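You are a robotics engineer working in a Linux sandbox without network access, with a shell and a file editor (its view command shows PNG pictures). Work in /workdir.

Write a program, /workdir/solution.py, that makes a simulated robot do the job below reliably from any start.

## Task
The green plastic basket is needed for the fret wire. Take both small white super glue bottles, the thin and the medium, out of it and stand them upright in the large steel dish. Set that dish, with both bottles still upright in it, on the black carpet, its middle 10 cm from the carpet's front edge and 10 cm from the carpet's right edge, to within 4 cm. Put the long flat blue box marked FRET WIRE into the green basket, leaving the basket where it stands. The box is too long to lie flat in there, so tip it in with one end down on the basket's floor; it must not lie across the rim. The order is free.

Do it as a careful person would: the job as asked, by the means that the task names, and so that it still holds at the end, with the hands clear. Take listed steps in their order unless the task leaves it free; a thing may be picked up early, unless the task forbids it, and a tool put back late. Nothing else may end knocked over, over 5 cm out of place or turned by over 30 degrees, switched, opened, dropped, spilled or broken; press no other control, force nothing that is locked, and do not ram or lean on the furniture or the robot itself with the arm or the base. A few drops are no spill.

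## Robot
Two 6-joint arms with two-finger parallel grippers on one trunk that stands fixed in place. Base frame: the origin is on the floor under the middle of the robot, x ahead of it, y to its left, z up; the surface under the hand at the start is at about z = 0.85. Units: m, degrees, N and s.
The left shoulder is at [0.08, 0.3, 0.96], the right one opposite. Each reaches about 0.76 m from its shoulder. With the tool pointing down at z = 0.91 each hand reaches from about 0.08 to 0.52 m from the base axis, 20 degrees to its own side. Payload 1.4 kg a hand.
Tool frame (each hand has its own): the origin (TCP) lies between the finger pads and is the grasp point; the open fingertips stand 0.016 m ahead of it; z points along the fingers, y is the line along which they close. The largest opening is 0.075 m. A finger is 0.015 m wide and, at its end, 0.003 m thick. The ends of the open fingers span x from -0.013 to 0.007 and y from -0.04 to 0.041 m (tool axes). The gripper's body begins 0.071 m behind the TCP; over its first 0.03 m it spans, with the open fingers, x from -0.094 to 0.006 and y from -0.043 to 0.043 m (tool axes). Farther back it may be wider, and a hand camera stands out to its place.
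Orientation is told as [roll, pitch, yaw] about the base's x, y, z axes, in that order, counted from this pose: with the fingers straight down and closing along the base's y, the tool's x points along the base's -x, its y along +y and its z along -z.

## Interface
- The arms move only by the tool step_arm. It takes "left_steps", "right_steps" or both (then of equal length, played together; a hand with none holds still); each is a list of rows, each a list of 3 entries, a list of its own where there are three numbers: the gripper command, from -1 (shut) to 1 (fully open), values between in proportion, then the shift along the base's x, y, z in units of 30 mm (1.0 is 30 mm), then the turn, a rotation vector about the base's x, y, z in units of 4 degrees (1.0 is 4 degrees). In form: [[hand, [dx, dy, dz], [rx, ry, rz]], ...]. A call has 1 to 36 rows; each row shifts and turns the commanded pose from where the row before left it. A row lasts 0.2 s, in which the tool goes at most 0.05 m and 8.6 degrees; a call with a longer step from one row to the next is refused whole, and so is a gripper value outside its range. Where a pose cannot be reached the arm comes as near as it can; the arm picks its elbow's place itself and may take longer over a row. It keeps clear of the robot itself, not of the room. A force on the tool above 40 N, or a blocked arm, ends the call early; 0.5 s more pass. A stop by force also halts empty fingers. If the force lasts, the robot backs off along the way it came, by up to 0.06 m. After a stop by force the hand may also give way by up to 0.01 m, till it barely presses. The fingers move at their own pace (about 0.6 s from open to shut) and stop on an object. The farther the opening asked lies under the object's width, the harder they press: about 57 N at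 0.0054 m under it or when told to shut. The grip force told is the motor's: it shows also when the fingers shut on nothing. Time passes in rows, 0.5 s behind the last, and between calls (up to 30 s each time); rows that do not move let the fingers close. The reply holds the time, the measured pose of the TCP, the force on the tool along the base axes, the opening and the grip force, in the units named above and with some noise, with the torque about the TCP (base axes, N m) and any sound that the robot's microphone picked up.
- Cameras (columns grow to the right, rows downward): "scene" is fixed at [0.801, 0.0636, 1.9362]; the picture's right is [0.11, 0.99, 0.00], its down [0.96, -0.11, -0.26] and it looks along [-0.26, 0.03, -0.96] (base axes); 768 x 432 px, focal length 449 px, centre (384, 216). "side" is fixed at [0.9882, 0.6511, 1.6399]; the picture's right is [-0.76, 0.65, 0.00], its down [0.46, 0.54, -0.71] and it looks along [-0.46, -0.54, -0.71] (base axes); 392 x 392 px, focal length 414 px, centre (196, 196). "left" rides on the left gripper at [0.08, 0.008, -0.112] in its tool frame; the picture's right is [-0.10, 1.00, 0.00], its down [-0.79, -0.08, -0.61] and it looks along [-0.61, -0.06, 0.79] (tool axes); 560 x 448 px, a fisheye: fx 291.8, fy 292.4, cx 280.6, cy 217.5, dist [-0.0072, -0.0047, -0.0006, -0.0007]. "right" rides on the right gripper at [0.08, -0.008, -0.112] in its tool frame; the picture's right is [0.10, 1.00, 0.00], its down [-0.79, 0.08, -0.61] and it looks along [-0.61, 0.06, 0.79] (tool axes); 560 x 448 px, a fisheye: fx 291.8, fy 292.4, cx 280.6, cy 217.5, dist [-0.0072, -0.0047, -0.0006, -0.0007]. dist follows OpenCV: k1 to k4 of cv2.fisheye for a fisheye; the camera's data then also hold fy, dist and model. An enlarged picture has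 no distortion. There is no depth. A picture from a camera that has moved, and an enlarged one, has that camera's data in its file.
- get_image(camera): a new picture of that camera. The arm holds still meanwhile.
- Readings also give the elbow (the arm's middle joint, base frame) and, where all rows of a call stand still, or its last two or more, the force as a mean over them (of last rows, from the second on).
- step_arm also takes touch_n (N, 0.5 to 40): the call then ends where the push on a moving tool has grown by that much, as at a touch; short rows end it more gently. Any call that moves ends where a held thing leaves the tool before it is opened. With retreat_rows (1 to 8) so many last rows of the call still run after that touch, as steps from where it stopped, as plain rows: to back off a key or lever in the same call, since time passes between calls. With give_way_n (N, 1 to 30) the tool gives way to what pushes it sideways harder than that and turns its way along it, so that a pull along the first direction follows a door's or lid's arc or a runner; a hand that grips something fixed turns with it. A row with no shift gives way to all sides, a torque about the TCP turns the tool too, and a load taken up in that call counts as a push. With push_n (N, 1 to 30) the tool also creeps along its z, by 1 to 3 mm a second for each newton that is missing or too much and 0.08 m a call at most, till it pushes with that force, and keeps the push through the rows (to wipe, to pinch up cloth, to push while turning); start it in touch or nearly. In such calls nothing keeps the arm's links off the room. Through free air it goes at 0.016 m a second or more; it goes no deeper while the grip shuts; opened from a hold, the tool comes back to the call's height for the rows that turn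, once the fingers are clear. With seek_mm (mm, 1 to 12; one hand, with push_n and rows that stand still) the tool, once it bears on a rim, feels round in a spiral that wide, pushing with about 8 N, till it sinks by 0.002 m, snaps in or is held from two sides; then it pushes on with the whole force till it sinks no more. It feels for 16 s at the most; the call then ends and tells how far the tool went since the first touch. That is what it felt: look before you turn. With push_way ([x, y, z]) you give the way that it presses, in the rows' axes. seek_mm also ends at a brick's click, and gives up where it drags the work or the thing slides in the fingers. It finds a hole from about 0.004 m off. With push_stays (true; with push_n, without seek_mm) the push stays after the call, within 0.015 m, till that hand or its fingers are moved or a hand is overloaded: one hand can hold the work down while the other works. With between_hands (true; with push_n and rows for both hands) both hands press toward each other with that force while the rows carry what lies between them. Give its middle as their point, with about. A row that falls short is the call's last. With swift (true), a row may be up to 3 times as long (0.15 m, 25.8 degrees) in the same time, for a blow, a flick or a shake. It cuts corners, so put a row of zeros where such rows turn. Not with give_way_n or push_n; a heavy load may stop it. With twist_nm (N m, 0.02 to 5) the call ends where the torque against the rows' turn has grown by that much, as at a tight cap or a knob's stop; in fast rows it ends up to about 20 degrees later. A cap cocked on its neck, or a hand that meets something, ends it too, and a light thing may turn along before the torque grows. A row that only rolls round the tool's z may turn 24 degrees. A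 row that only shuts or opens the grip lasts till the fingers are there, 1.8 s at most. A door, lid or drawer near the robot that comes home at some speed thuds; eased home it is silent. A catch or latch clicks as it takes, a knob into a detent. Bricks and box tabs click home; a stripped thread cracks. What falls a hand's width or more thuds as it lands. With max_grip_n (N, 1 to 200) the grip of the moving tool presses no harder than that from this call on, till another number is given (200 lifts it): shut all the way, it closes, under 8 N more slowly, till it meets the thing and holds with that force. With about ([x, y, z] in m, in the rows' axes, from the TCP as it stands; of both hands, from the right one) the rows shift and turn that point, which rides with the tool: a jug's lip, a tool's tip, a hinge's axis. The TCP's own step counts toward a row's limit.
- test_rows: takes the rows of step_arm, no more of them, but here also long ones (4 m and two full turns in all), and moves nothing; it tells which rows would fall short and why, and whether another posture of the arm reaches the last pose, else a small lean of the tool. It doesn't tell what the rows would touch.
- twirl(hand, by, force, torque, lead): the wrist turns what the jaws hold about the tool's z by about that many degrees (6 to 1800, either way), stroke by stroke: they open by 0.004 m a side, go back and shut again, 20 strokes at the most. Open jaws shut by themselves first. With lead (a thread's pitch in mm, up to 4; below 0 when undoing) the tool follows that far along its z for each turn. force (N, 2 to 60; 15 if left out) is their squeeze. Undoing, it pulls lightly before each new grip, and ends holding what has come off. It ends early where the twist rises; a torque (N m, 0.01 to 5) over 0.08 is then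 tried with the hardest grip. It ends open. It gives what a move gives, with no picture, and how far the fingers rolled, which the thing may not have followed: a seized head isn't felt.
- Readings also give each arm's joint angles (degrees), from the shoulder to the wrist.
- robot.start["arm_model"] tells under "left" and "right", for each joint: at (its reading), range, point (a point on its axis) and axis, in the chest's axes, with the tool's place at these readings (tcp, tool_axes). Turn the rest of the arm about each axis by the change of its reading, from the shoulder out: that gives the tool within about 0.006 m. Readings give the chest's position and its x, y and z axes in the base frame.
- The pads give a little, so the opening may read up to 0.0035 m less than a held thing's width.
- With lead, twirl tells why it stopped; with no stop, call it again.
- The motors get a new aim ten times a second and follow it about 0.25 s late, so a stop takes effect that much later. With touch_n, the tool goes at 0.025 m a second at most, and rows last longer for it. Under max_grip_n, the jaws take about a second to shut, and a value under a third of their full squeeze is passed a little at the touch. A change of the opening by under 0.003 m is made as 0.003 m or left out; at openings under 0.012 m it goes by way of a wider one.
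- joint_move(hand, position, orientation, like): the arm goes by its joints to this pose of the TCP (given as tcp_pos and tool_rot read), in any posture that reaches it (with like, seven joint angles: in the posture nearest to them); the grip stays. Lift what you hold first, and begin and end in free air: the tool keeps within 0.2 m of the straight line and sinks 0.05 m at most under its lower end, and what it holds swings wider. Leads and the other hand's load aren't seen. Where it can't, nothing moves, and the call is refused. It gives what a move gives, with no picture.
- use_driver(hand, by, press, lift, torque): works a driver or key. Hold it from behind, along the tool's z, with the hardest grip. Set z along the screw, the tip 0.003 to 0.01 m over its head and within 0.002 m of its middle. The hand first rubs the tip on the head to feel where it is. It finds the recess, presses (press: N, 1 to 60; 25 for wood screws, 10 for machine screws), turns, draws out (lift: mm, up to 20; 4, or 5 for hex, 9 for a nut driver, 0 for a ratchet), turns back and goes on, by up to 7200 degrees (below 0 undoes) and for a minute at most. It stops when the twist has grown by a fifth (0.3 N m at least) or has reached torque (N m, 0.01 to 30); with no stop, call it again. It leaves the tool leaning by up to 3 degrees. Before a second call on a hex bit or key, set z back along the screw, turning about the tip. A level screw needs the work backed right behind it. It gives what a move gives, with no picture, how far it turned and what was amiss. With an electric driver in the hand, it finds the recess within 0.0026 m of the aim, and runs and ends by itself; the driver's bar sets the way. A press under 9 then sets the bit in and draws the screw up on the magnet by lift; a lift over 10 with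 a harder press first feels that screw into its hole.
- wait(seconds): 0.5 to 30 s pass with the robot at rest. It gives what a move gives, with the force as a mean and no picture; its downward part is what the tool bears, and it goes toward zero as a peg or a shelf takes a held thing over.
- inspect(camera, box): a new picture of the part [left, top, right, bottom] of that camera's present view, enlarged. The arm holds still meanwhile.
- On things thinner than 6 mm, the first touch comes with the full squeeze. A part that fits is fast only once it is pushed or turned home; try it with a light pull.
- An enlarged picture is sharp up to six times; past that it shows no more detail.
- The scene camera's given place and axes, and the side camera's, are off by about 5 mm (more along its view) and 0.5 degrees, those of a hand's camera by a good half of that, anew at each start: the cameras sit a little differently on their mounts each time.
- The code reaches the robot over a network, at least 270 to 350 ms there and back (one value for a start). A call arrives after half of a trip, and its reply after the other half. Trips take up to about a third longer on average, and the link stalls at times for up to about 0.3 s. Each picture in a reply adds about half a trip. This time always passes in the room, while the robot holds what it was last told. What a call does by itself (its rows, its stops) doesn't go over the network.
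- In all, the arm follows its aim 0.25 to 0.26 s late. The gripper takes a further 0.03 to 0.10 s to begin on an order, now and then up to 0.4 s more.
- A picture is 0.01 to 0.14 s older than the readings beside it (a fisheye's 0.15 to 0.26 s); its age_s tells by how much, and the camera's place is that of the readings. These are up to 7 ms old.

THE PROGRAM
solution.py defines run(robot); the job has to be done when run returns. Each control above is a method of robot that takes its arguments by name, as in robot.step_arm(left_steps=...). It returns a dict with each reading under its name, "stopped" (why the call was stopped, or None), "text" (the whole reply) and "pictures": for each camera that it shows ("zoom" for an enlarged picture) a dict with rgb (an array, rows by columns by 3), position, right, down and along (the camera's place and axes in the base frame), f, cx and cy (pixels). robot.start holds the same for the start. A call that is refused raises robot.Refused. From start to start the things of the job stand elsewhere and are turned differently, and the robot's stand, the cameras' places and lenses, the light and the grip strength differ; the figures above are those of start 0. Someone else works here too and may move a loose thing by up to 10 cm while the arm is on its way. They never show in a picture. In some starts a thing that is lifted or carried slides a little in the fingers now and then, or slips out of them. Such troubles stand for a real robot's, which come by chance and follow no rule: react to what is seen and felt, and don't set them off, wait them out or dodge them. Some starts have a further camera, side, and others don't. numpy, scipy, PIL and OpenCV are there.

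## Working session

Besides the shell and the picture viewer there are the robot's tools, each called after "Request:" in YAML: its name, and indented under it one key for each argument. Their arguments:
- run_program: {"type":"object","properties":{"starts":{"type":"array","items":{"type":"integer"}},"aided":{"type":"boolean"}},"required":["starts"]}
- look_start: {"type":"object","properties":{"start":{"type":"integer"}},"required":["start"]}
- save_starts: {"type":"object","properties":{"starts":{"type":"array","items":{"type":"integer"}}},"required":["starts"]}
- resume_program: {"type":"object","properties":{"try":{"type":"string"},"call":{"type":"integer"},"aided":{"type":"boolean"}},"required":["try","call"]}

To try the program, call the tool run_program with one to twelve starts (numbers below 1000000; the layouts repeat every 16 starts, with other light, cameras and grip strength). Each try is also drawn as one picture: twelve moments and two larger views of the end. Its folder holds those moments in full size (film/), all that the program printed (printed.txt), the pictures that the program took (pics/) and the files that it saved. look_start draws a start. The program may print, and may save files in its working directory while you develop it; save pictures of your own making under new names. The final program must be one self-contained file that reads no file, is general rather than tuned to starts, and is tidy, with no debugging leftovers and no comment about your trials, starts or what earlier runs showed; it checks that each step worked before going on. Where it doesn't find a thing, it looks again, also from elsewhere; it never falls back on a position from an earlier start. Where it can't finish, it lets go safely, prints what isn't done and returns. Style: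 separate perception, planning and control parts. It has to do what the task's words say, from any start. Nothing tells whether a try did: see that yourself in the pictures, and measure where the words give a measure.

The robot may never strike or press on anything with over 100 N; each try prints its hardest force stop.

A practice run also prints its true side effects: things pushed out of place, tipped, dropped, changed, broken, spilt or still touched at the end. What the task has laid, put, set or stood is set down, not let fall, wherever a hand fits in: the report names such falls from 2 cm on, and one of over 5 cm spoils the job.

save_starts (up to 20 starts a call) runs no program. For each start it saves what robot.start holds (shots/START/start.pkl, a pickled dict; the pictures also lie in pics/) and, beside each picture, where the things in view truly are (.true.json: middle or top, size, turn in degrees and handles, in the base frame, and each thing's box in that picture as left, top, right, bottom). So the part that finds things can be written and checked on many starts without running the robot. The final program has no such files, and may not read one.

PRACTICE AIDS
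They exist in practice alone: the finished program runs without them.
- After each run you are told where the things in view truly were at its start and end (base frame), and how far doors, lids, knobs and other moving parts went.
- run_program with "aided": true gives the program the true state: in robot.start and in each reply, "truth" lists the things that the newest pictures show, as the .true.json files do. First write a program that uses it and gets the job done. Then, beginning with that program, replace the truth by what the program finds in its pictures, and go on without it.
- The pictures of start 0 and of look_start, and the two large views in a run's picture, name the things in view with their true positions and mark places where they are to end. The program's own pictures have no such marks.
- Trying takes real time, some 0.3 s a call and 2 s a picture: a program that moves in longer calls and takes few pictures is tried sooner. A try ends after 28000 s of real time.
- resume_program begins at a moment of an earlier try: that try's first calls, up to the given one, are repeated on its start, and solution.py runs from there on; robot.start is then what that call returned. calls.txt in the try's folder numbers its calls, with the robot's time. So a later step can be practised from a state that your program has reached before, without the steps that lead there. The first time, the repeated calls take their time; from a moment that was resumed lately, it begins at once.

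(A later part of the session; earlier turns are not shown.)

View /workdir/runs/051_start290/film.png

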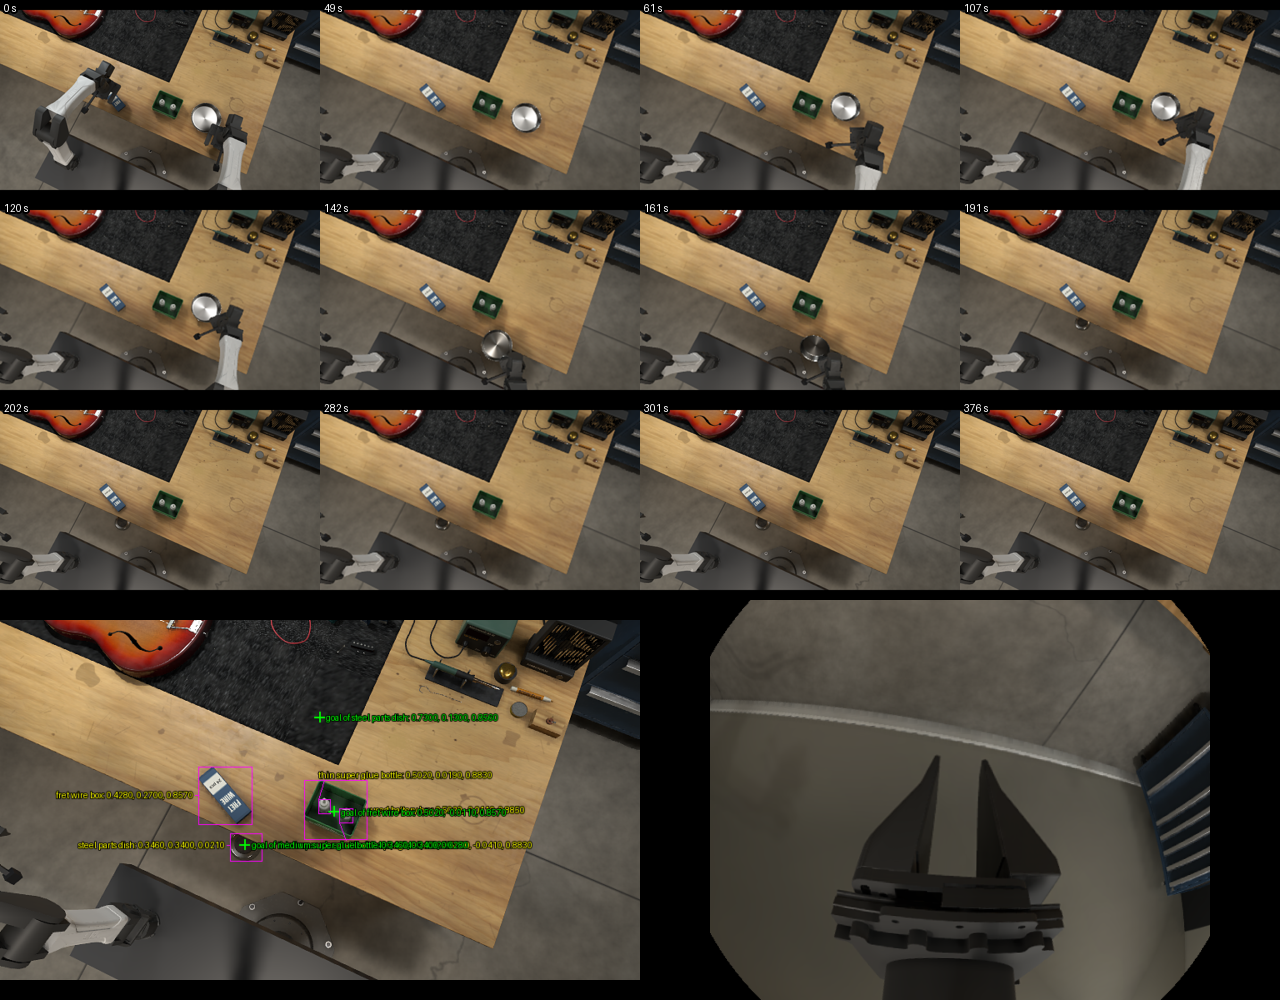

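```bash
cd /workdir && cat runs/051_start290/printed.txt && cut -c1-220 runs/051_start290/calls.txt && ls runs/051_start290 runs/051_start290/pics | head -100
```

```text
Setback: the dish is not where it was seen.
Setback: the right arm stopped in row 3 (right hand): the force on the tool passed its limit at 41 N (the readings are from after the stop); the commanded pose is now the measured one.
Setback: the dish is not where it was seen.
Not done: both bottles upright in the dish; the dish at its place on the carpet; the box tipped into the basket.
1 2.1 s step_arm
2 4.4 s step_arm
3 9.1 s step_arm
4 13.8 s step_arm
5 14.1 s get_image
6 15.0 s inspect
7 16.6 s inspect
8 17.3 s inspect
9 48.7 s step_arm
10 54.6 s step_arm
11 54.9 s get_image
12 57.6 s step_arm
13 57.9 s get_image
14 61.2 s step_arm
15 66.1 s step_arm
16 66.4 s get_image
17 67.0 s inspect
18 68.5 s inspect
19 69.1 s inspect
20 100.3 s step_arm
21 106.6 s step_arm
22 107.0 s get_image
23 109.3 s step_arm
24 109.7 s get_image
25 111.5 s step_arm
26 113.7 s step_arm
27 116.5 s step_arm
28 118.6 s step_arm
29 120.4 s step_arm
30 122.1 s step_arm
31 123.6 s step_arm
32 125.8 s step_arm
33 127.9 s step_arm
34 130.5 s step_arm
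35 132.7 s step_arm
36 135.0 s step_arm
37 136.5 s step_arm
38 137.8 s step_arm
39 139.2 s step_arm
40 140.7 s step_arm
41 142.1 s step_arm
42 143.6 s step_arm
43 145.1 s step_arm
44 146.5 s step_arm
45 148.0 s step_arm
46 149.4 s step_arm
47 151.7 s step_arm
48 153.6 s step_arm
49 155.1 s step_arm
50 157.1 s step_arm
51 159.0 s step_arm
52 160.9 s step_arm
53 162.6 s step_arm
54 164.1 s step_arm
55 166.0 s step_arm
56 168.0 s step_arm
57 169.5 s step_arm
58 171.1 s step_arm
59 172.6 s step_arm
60 174.0 s step_arm
61 175.8 s step_arm
62 177.5 s step_arm
63 178.9 s step_arm
64 180.4 s step_arm
65 181.9 s step_arm
66 183.2 s step_arm
67 186.0 s step_arm
68 190.9 s step_arm
69 191.2 s get_image
70 191.8 s inspect
71 192.8 s inspect
72 193.4 s inspect
73 194.0 s inspect
74 194.6 s inspect
75 195.9 s get_image
76 196.5 s inspect
77 197.5 s inspect
78 198.1 s inspect
79 198.7 s inspect
80 199.3 s inspect
81 201.7 s get_image
82 202.2 s inspect
83 203.9 s inspect
84 204.6 s inspect
85 205.3 s inspect
86 206.0 s inspect
87 214.9 s step_arm
88 215.3 s get_image
89 250.7 s step_arm
90 282.0 s step_arm
91 289.4 s step_arm
92 289.8 s get_image
93 293.2 s step_arm
94 300.3 s step_arm
95 300.6 s get_image
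96 301.2 s inspect
97 302.8 s inspect
98 303.4 s inspect
99 304.1 s inspect
100 304.8 s inspect
101 307.3 s get_image
102 307.9 s inspect
103 309.6 s inspect
104 310.2 s inspect
105 310.9 s inspect
106 311.5 s inspect
107 314.0 s get_image
108 314.6 s inspect
109 316.2 s inspect
110 316.9 s inspect
111 317.6 s inspect
112 318.3 s inspect
113 327.7 s step_arm
114 328.1 s get_image
115 358.4 s step_arm
116 365.1 s step_arm
117 365.4 s get_image
118 375.9 s step_arm
runs/051_start290:
calls.txt
film
film.png
pics
printed.txt
solution.py

runs/051_start290/pics:
000_left.json
000_left.png
000_right.json
000_right.png
000_scene.json
000_scene.png
000_side.json
000_side.png
006_scene.json
006_scene.png
007_zoom.json
007_zoom.png
008_zoom.json
008_zoom.png
009_zoom.json
009_zoom.png
014_right.json
014_right.png
016_right.json
016_right.png
020_scene.json
020_scene.png
021_zoom.json
021_zoom.png
022_zoom.json
022_zoom.png
023_zoom.json
023_zoom.png
028_right.json
028_right.png
030_right.json
030_right.png
085_scene.json
085_scene.png
086_zoom.json
086_zoom.png
087_zoom.json
087_zoom.png
088_zoom.json
088_zoom.png
089_zoom.json
089_zoom.png
090_zoom.json
090_zoom.png
091_side.json
091_side.png
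092_zoom.json
092_zoom.png
093_zoom.json
093_zoom.png
094_zoom.json
094_zoom.png
095_zoom.json
095_zoom.png
096_zoom.json
096_zoom.png
097_scene.json
097_scene.png
098_zoom.json
098_zoom.png
099_zoom.json
099_zoom.png
100_zoom.json
100_zoom.png
101_zoom.json
101_zoom.png
102_zoom.json
102_zoom.png
105_left.json
105_left.png
111_left.json
111_left.png
115_scene.json
115_scene.png
116_zoom.json
116_zoom.png
117_zoom.json
117_zoom.png
118_zoom.json
118_zoom.png
119_zoom.json
119_zoom.png
120_zoom.json
120_zoom.png
121_side.json
121_side.png
122_zoom.json
122_zoom.png
123_zoom.json
123_zoom.png
124_zoom.json
```

```bash
cd /workdir && ls runs/051_start290/film && ls dev/parts && wc -l dev/parts/* && sed -n 1560,2124p solution.py
```

```text
00_0s.png
01_49s.png
02_61s.png
03_107s.png
04_120s.png
05_142s.png
06_161s.png
07_191s.png
08_202s.png
09_282s.png
10_301s.png
11_376s.png
a_common.py
b2_finding.py
b_perception.py
c_planning.py
d_control.py
e_task.py
  354 dev/parts/a_common.py
  289 dev/parts/b2_finding.py
  294 dev/parts/b_perception.py
  594 dev/parts/c_planning.py
  223 dev/parts/d_control.py
  368 dev/parts/e_task.py
 2122 total
        return np.kron([1, side == "left", side == "right", 1], np.eye(12))

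    def errors(self, side):
        return self.parts(side) @ self.values

    def slopes(self, arm):
        """How the tool's pose changes with each of the filter's values."""
        changed = [arm.nominal.adjusted(errors) for errors in self.errors(arm.side) + 1e-5 * np.eye(12)]
        moves = np.column_stack([arm.tool.nudge_to(kin.tool(arm.joints)) for kin in changed])
        return 1e5 * moves @ self.parts(arm.side)

    def spread(self, arm):
        """How uncertain the tool's pose is, along and about each axis."""
        slopes = self.slopes(arm)
        return np.sqrt(np.diag(slopes @ self.covariance @ slopes.T))

    def learn(self, arm, seen):
        slopes = self.slopes(arm)
        gain = self.covariance @ slopes.T @ np.linalg.inv(slopes @ self.covariance @ slopes.T + self.NOISE)
        self.values = self.values + gain @ arm.tool.nudge_to(seen)
        self.covariance = self.covariance - gain @ slopes @ self.covariance

    def leave_posture(self):
        lasting = np.arange(48) < 36
        self.values = self.values * lasting
        self.covariance = self.covariance * np.outer(lasting, lasting) + self.UNKNOWN * ~lasting

    def doubt(self, earlier):
        """Forget what was learnt since an earlier state, and trust that one less."""
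        self.values, self.covariance = earlier.values, earlier.covariance + 0.3 * self.UNKNOWN


class Arm:
    """One arm. Its joints trail their aim by a band of friction, so the aim is led by as much."""

    FRICTION_BAND = np.radians([0.22, 0.7, 0.35, 0.25, 0.33, 0.25])
    ROW_SECONDS, ROW_UNITS, MOST_ROWS = 0.2, np.array([0.03] * 3 + [4 * DEG] * 3), 36
    TURN_SPEED, ELBOW_LEVER = 24 * DEG, 0.2
    BORNE, ASTRAY = 0.009, 0.06

    def __init__(self, robot, side, calibration):
        self.robot, self.side, self.calibration = robot, side, calibration
        self.nominal = Kinematics(robot.start["arm_model"][side], np.array(robot.start["chest position"]))
        self.read(robot.start)
        self.opening = self.width
        self.aim = self.joints
        self.lead = np.zeros(6)

    def read(self, reply):
        turned = Rotation.from_euler("xyz", reply[f"{self.side}_tool_rot"], degrees=True)
        self.reading = Pose(reply[f"{self.side}_tcp_pos"], turned.as_matrix() @ TOOL_DOWN)
        self.joints = self.nominal.joints(self.reading)
        self.width = reply[f"{self.side}_grip_width"]

    @property
    def kin(self):
        """The kinematics of the true arm, as far as its errors are known."""
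        return self.nominal.adjusted(self.calibration.errors(self.side))

    @property
    def tool(self):
        return self.kin.tool(self.joints)

    @property
    def parked(self):
        return abs(self.joints - self.nominal.parked).max() < 5 * DEG

    def reaches(self, tools):
        miss = tools.nudge_to(self.kin.tool(self.kin.nearest(tools)))
        return length(miss[..., :3]).max() < 0.02 and length(miss[..., 3:]).max() < 12 * DEG

    def joints_for(self, tools):
        if not self.reaches(tools):
            raise Setback(f"the {self.side} arm cannot reach the pose")
        return self.kin.nearest(tools)

    def send(self, steps, **options):
        """Play rows of shifts and turns, and make sure that the arm has followed them."""
        command = float(np.clip(2 * self.opening / FULL_OPENING - 1, -1, 1))
        rows = [[command, row[:3], row[3:]] for row in (steps / self.ROW_UNITS).tolist()]
        try:
            reply = self.robot.step_arm(**{f"{self.side}_steps": rows}, **options)
            self.read(reply)
            astray = length(self.reading.pos - self.nominal.tool(self.aim).pos) > self.ASTRAY
            trouble = reply["stopped"] or astray and "fell short of its aim"
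        except self.robot.Refused as refusal:
            trouble = f"was refused a move ({refusal})"
        if trouble:
            self.aim = self.joints + self.lead
            raise Setback(f"the {self.side} arm {trouble}")

    def follow(self, path, speed, pressing=False):
        """Run along a path of joint angles, starting and ending gently, and slowly where the elbow would race.

        While pressing on something, the arm's falling short is not taken for an error of aim.
        """
        def steps_along(joints):
            tools = self.nominal.tool(joints)
            return tools[:-1].nudge_to(tools[1:])

        steps = steps_along(path)
        strides = np.maximum(length(steps[:, :3]), self.ELBOW_LEVER * abs(np.diff(path[:, 2])))
        seconds = np.maximum(strides / speed, length(steps[:, 3:]) / self.TURN_SPEED)
        seconds = np.append(0, np.cumsum(seconds + 1e-6))
        share = np.linspace(0, 1, int(seconds[-1] / self.ROW_SECONDS) + 3)
        moments = seconds[-1] * (share - 0.4 * np.sin(2 * np.pi * share) / (2 * np.pi))
        wanted = np.column_stack([np.interp(moments, seconds, angles) for angles in path.T])
        aims, leads = [self.aim], [self.lead]
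        for before, after in zip(wanted, wanted[1:]):
            leads.append(np.clip(leads[-1] + 4 * (after - before), -self.FRICTION_BAND, self.FRICTION_BAND))
            aims.append(np.clip(after + leads[-1], *self.nominal.limits.T))
        steps = steps_along(np.array(aims))
        for first in range(0, len(steps), self.MOST_ROWS):
            last = min(first + self.MOST_ROWS, len(steps))
            self.aim, self.lead = aims[last], leads[last]
            self.send(steps[first:last])
        if not pressing:
            self.aim = self.aim + 0.5 * (self.joints + self.lead - self.aim)

    def trace(self, tools, speed):
        """Run through an array of tool poses."""
        self.follow(np.vstack([self.joints, self.joints_for(tools)[1:]]), speed)

    def glide(self, *stops, speed=0.05):
        """Go in straight lines through tool poses."""
        self.trace(line(self.tool, *stops), speed)

    def carry(self, tools):
        """Run through poses piece by piece, so that the sag under a load is made up for on the way."""
        for first in range(0, len(tools.pos) - 1, 6):
            self.trace(tools[first:first + 7], 0.05)

    def settle(self, target, speed=0.06):
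        """Glide to a pose, and correct what the friction and the weight of a load leave over."""
        for _ in range(4):
            self.glide(target, speed=speed)
            miss = length(self.tool.pos - target.pos)
            if miss < 0.0025:
                break
            if miss > 0.025 and self.opening > 0:
                raise Setback(f"the {self.side} arm is held back")

    def travel(self, room, end, load=None, speed=0.12):
        """Go through free air to a tool pose, or with None to the parking place; load is the balls of what is held."""
        self.calibration.leave_posture()
        shape = Hand.shape(max(self.width, self.opening))
        if load is not None:
            shape = np.vstack([shape, load])
        joints = self.nominal.parked if end is None else self.joints_for(end)
        path = free_path(self.kin, room, shape, self.joints, joints)
        if path is None:
            raise Setback(f"the {self.side} arm finds no clear way")
        self.follow(path, speed)

    def lift(self, height, speed=0.07):
        self.follow(self.kin.lift(self.joints, height), speed)

    def open(self, opening):
        self.opening = opening
        self.send(np.zeros((1, 6)))

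    def shut(self, force):
        self.opening = 0.0
        self.send(np.zeros((2, 6)), max_grip_n=force)

    def holds(self):
        """Whether there is something between the shut fingers, once they have come to rest."""
        if self.opening == 0:
            with suppress(Setback):
                self.send(np.zeros((5, 6)))
        return self.opening == 0 and self.width > 0.0015

    def feel_down(self, start, deepest, sag=0.0):
        """Go down from the pose start in small steps until something bears the hand.

        The arm then falls short of its aim: by its friction, and by the sag that a load had caused.
        """
        wanted = self.joints
        for depth in np.arange(0.008, deepest + sag, 0.004):
            below = start.shifted(-depth * UP)
            path = joint_line(wanted, self.joints_for(below))
            self.follow(path, 0.02, pressing=True)
            wanted = path[-1]
            if self.tool.pos[Z] - below.pos[Z] > self.BORNE + sag:
                eased = 0.7 * self.BORNE / (self.BORNE + sag)
                self.follow(joint_line(wanted, wanted + eased * (self.joints - wanted)), 0.02, pressing=True)
                self.aim = self.joints + self.lead
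                return
        raise Setback(f"the {self.side} hand feels no ground")

    def lower_onto(self, target, sag=0.0):
        """Lower the tool to target and on, until something bears it."""
        above = target.shifted(0.014 * UP)
        self.settle(above, speed=0.04)
        self.feel_down(above, 0.044, sag)


# ======================================================================================
# The job: look, choose the next step, carry it out, and look again
# ======================================================================================

GOAL_TOLERANCE = 0.032
MOST_STEPS = 30
MOST_STAGINGS = 6


@dataclass
class Handling:
    """How a kind of thing is taken and let go."""

    approach: Callable
    force: float
    widths: tuple
    release: tuple
    sag: float = 0.0

    def fits(self, width):
        return self.widths[0] < width < self.widths[1]


HANDLING = {
    Bottle: Handling(bottle_approach, 15, (0.022, 0.0295), (0.037, BOTTLE_OPENING)),
    Dish: Handling(dish_approach, 40, (0.0015, 0.008), (0.015, DISH_OPENING), sag=0.014),
    Box: Handling(box_approach, 25, (0.045, 0.0512), (BOX_RELEASE_OPENING,)),
}


def undone(room):
    """The parts of the job that a room shows are still to be done."""
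    basket, dish, box = room.one(Basket), room.one(Dish), room.one(Box)
    checks = {
        "both bottles upright in the dish": dish and sum(bottle.stands_in(dish) for bottle in room.all(Bottle)) == 2,
        "the dish at its place on the carpet": dish and length(dish.xy - room.carpet.goal[:2]) < GOAL_TOLERANCE,
        "the box tipped into the basket": box and basket and box.tipped_into(basket),
    }
    return [name for name, done in checks.items() if not done]


class Chooser:
    """Chooses the thing to move next, and the plan for it."""

    def __init__(self, arms, room, bare, stagings):
        self.arms, self.room, self.bare, self.stagings = arms, room, bare, stagings
        self.basket, self.dish, self.box = (room.one(kind) for kind in (Basket, Dish, Box))
        self.waiting = [bottle for bottle in room.all(Bottle) if not (self.dish and bottle.stands_in(self.dish))]

    def next_step(self):
        return self.dish and self.dish_step() or self.box and self.basket and self.box_step()

    def dish_step(self):
        """The next step toward a filled dish at its goal."""
        room, dish = self.room, self.dish
        if not self.waiting and length(dish.xy - room.carpet.goal[:2]) < GOAL_TOLERANCE:
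            return None
        carry = self.filled_dish_plan()
        if not self.waiting:
            return carry and (dish, carry)
        if len(room.group(dish)) == 1 and not self.stagings:
            filling = filling_merit(self.arms, room, self.waiting, dish.pose.pos[None])[0]
            merit = carry.merit + filling if carry else -np.inf
            staging = merit < -2.5 and self.staging_plan(room, EMPTY_CAUTION)
            if staging and staging.merit - 0.3 > merit:
                return dish, staging
        fallen = [bottle for bottle in self.waiting if bottle in room.group(dish)]
        if not fallen:
            return self.clearing_step() or self.filling_step() or self.staging_step()
        if from_shoulders(self.arms, dish.pose.pos) > FAR_REACH:
            return self.staging_step() or self.rescue_step(fallen)
        return self.rescue_step(fallen) or self.staging_step()

    def staging_step(self):
        """Bring the dish to where it can be filled, and where a bottle that falls stays within reach."""
        plan = self.staging_plan(self.room, FILLED_CAUTION)
        return plan and (self.dish, plan)

    def clearing_step(self):
        """Move the dish off if it is in the way of taking up a bottle that lies beside it."""
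        for bottle in self.waiting:
            harm = 0 if bottle.upright else hindrance(self.arms, self.room, bottle, self.dish)
            plan = harm > 6 and self.staging_plan(self.room, FILLED_CAUTION)
            if plan:
                staged, rest = Dish(plan.goal), self.room.without(*self.room.group(self.dish))
                if hindrance(self.arms, rest.plus(staged), bottle, staged) < 2:
                    return self.dish, plan
        return None

    def staging_plan(self, room, caution):
        """A move of the dish to a place that suits the rest of the job better."""
        if self.stagings >= MOST_STAGINGS:
            return None
        return plan_dish_staging(self.arms, room, self.dish, self.bare, caution)

    def filled_dish_plan(self):
        """Where the dish goes once it is filled: straight to its goal, or to a place between."""
        room = self.room.without(*self.waiting)
        direct = plan_dish_to_goal(self.arms, room, self.dish)
        between = (direct is None or direct.merit < -4) and self.staging_plan(room, FILLED_CAUTION)
        return best_of([direct, between and replace(between, merit=between.merit - 1)])

    def bottle_step(self, bottle, directly=True):
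        """Into the dish if that goes well, else by way of a bare place."""
        spots = spot_merits(self.arms, self.room, self.dish, len(self.waiting) > 1)
        plan = plan_bottle(self.arms, self.room, bottle, self.dish, spots) if directly else None
        if plan is None or plan.merit < spots.max() - 6:
            plan = best_of([plan, plan_bottle_relay(self.arms, self.room, bottle, self.dish, spots, self.bare)])
        return plan and (bottle, plan)

    def filling_step(self):
        def ease(order):
            return order[0].upright, filling_merits(self.arms, self.room, order, self.dish.pose.pos[None])[0]

        steps = (self.bottle_step(bottle) for bottle in max(permutations(self.waiting), key=ease))
        return next(filter(None, steps), None)

    def rescue_step(self, fallen):
        """Take up a bottle that has fallen over in the dish, or first the one that stands in its way."""
        steps = [self.bottle_step(bottle, directly=len(fallen) == 1) for bottle in fallen]
        step = max(filter(None, steps), key=lambda step: step[1].merit, default=None)
        for bottle in self.room.all(Bottle):
            if bottle not in self.waiting and (not step or hindrance(self.arms, self.room, fallen[0], bottle) > 4):
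                return self.bottle_step(bottle, directly=False) or step
        return step

    def box_step(self):
        room, box, basket = self.room, self.box, self.basket
        if box.tipped_into(basket) or any(bottle in room.group(basket) for bottle in self.waiting):
            return None
        plan = plan_box(self.arms, room, box, basket)
        if plan is None or plan.merit < -6:
            plan = best_of([plan, plan_box_relay(self.arms, room, box, basket, self.bare)])
        return plan and (box, plan)


class Job:
    def __init__(self, robot):
        self.eyes, self.calibration = Eyes(robot), Calibration()
        self.arms = {side: Arm(robot, side, self.calibration) for side in ("left", "right")}
        self.room = Room(None, [])
        self.bare = np.zeros((0, 3))
        self.stagings = 0
        self.setbacks_in_a_row = 0

    # ---- looking ---------------------------------------------------------------------

    def park(self):
        """Swing both arms aside; one that does not get there is lifted and tried again."""
        for arm in self.arms.values():
            for again in (False, True, True):
                with suppress(Setback):
                    if again and not arm.parked:
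                        arm.lift(0.05)
                    if not arm.parked:
                        arm.travel(self.room, None, speed=0.16)

    def viewpoints(self):
        """The cameras in the order in which they are tried; a hand's is first held over the bench."""
        self.park()
        yield from (camera for camera in ("scene", "side", "scene") if camera in self.eyes.balances)
        for side, arm in self.arms.items():
            with suppress(Setback):
                arm.travel(self.room, Pose([0.34, arm.kin.base[Y] / 2, 1.08], turn(Y, -10 * DEG) @ TOOL_DOWN))
                yield side
            self.park()

    def survey(self):
        """With the arms out of the way, find everything anew."""
        room = Room(self.room.carpet, [])
        for camera in self.viewpoints():
            overview = self.eyes.overview(camera)
            doubt = 0.06 if camera in self.arms else 0.025
            room = completed(room, self.eyes.search(camera, overview, room.carpet), doubt)
            if camera == "scene" and room.one(Dish):
                self.bare = bare_places(overview, room.carpet, room.one(Dish))
            if room.complete:
                break
        self.room = room
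        self.park()

    def sees(self, arm, target, load=None):
        """Whether the hand's camera sees target at its place; if so, the hand's errors are learnt from that.

        A greater offset than the hand's errors explain means that the target has been moved.
        """
        view = self.eyes.hand_view(arm.side, arm.reading, arm.width, load)
        spread = self.calibration.spread(arm)
        plainest_first = sorted(self.room.group(target), key=lambda thing: not isinstance(thing, Box))
        seen, quality = measure_hand(view, arm.reading, arm.tool, np.clip(1.4 * spread, *SEARCH_SPREADS),
                                     plainest_first, self.room.vessels)
        explained = min(0.008 + 2.6 * spread[:3].max(), 0.03 + 0.007 * self.setbacks_in_a_row)
        if quality < 0.5 or length(seen.pos - arm.tool.pos) > explained:
            return False
        self.calibration.learn(arm, seen)
        return True

    def align(self, arm, target, load=None):
        if not self.sees(arm, target, load):
            raise Setback(f"the {target.NAME} is not where it was seen")

    # ---- taking, carrying and setting down -------------------------------------------

    def take(self, arm, thing, plan):
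        """Go to a thing, looking at it on the way until nothing is left to correct, and grip it."""
        handling, tool = HANDLING[type(thing)], plan.start @ plan.grip
        far, near = handling.approach(tool)
        arm.open(plan.opening)
        arm.travel(self.room, far)
        self.align(arm, thing)
        arm.settle(near)
        for _ in range(3):
            believed = arm.tool
            self.align(arm, thing)
            steady = length(arm.tool.pos - believed.pos) < 0.004
            arm.settle(near)
            if steady:
                break
        if isinstance(thing, Box) and thing.on_ground:
            arm.lower_onto(tool)
        else:
            arm.settle(tool, 0.04)
        arm.shut(handling.force)
        if not handling.fits(arm.width):
            arm.open(plan.opening)
            arm.glide(near, far)
            raise Setback(f"the fingers missed the {thing.NAME}")

    def carry_bottle(self, arm, plan):
        load, dish = in_hand(Bottle, plan.grip), self.room.one(Dish)
        high, low = bottle_descent(plan.goal @ plan.grip)
        arm.travel(self.room, high, load, speed=0.1)
        if dish.encloses(plan.goal.pos):
            self.align(arm, dish, load)
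        arm.glide(high, low)
        return plan.grip

    def carry_dish(self, arm, plan):
        tools = plan.route @ plan.grip
        arm.settle(tools[0], 0.025)
        arm.carry(tools)
        return plan.grip

    def carry_box(self, arm, plan):
        basket = self.room.one(Basket)
        arm.travel(self.room, box_descent(plan.goal @ plan.grip), in_hand(Box, plan.grip), speed=0.1)
        grip, quality = measure_grip(self.eyes.hand_view(arm.side, arm.reading, arm.width), arm.reading, Box, plan.grip)
        if quality < LIKELY or arm.kin.reach(plan.goal @ grip, box_descent(plan.goal @ grip)) < -3 * DEG:
            raise Setback("the box has slid in the fingers")
        if basket.encloses(plan.goal.pos) and not self.sees(arm, basket, in_hand(Box, grip)):
            if not self.eyes.confirms(basket):
                raise Setback("the basket is not where it was seen")
        arm.settle(box_descent(plan.goal @ grip))
        return grip

    def let_go(self, arm, handling):
        for opening in handling.release:
            arm.open(opening)
        far, near = handling.approach(arm.tool)
        if arm.reaches(line(arm.tool, near, far)):
            arm.glide(near, far)
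        else:
            arm.lift(0.09, 0.05)

    def put_back(self, arm, kind, plan, height):
        """Set down a thing that may now hang lower in the fingers: where it was taken, the dish as soon as can be."""
        above = (plan.start @ plan.grip).shifted(height * UP)
        if kind is Dish:
            tools = plan.route @ plan.grip
            here = length((tools.pos - arm.tool.pos)[:, :2]).argmin()
            arm.carry(tools[last_landing(self.room, plan.route[:here + 1]):here + 1][::-1])
            above = arm.tool
        elif length((arm.tool.pos - above.pos)[:2]) > 0.015:
            above = above.shifted(0.05 * UP)
            arm.travel(self.room, above, in_hand(kind, plan.grip.shifted(0.05 * UP)), speed=0.06)
        else:
            above = above.shifted(vec(0, 0, arm.tool.pos[Z] - above.pos[Z]))
        arm.feel_down(above, height + 0.08, HANDLING[kind].sag)

    def move(self, thing, plan):
        """Carry out a transfer; if that fails with the thing in hand, put it back."""
        arm, kind, handling = self.arms[plan.side], type(thing), HANDLING[type(thing)]
        riding = self.room.group(thing) if kind is Dish else [thing]
        height = DISH_CARRY_HEIGHT if kind is Dish else lift_height(self.room, thing)
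        if kind is Box and self.room.one(Basket).encloses(plan.goal.pos):
            self.preview(arm, plan)
        self.take(arm, thing, plan)
        self.room, moved = self.room.without(*riding), Pose()
        try:
            if kind is not Dish:
                arm.lift(height)
            grip = {Bottle: self.carry_bottle, Dish: self.carry_dish, Box: self.carry_box}[kind](arm, plan)
            if not handling.fits(arm.width):
                raise Setback(f"the {thing.NAME} has slid in the fingers")
            arm.lower_onto(plan.goal @ grip, handling.sag)
            moved = plan.goal @ plan.start.inverse()
            self.let_go(arm, handling)
        except Setback:
            held = arm.holds()
            if held:
                self.put_back(arm, kind, plan, height)
            moved = Pose(vec(*((arm.tool @ plan.grip.inverse()).pos - plan.start.pos)[:2]))
            if held:
                self.let_go(arm, handling)
            raise
        finally:
            self.room = self.room.plus(*(type(rider)(moved @ rider.pose) for rider in riding))

    def preview(self, arm, plan):
        """Look at the basket from where the box will be held over it, as the box will hide most of it."""
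        arm.open(plan.opening)
        arm.travel(self.room, box_descent(plan.goal @ plan.grip))
        self.align(arm, self.room.one(Basket))

    def withdraw(self):
        """After a setback, lower whatever is still held until it is borne, and lift the hand clear."""
        for arm in self.arms.values():
            if arm.holds():
                with suppress(Setback):
                    arm.feel_down(arm.tool, 0.2, HANDLING[Dish].sag)
                with suppress(Setback):
                    arm.open(min(arm.width + 0.012, FULL_OPENING))
            if not arm.parked:
                with suppress(Setback):
                    arm.lift(0.08, 0.05)

    # ---- the round of work -----------------------------------------------------------

    def attempt(self, thing, plan):
        """Make a move; after a setback, trust the calibration less and prefer another grip."""
        arm, earlier = self.arms[plan.side], copy(self.calibration)
        try:
            self.move(thing, plan)
            self.setbacks_in_a_row = 0
            self.stagings += isinstance(thing, Dish) and length(plan.goal.pos - self.room.carpet.goal) > GOAL_TOLERANCE
        except Setback as setback:
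            print(f"Setback: {setback}.")
            arm.nominal.shunned.append(arm.kin.joints(plan.start @ plan.grip))
            self.withdraw()
            self.calibration.doubt(earlier)
            self.setbacks_in_a_row += 1

    def choose(self):
        arms = {side: arm.kin for side, arm in self.arms.items()}
        return Chooser(arms, self.room, self.bare, self.stagings).next_step()

    def work(self):
        for arm in self.arms.values():
            with suppress(Setback):
                arm.lift(0.12, 0.11)
        self.survey()
        for _ in range(MOST_STEPS):
            step = self.choose()
            if not step:
                break
            self.attempt(*step)
            self.survey()


def run(robot):
    job = Job(robot)
    try:
        job.work()
    except robot.Refused as refusal:
        print(f"Giving up: {refusal}.")
        job.withdraw()
    left = undone(job.room)
    print("Not done: " + "; ".join(left) + "." if left else "The job is done.")
```

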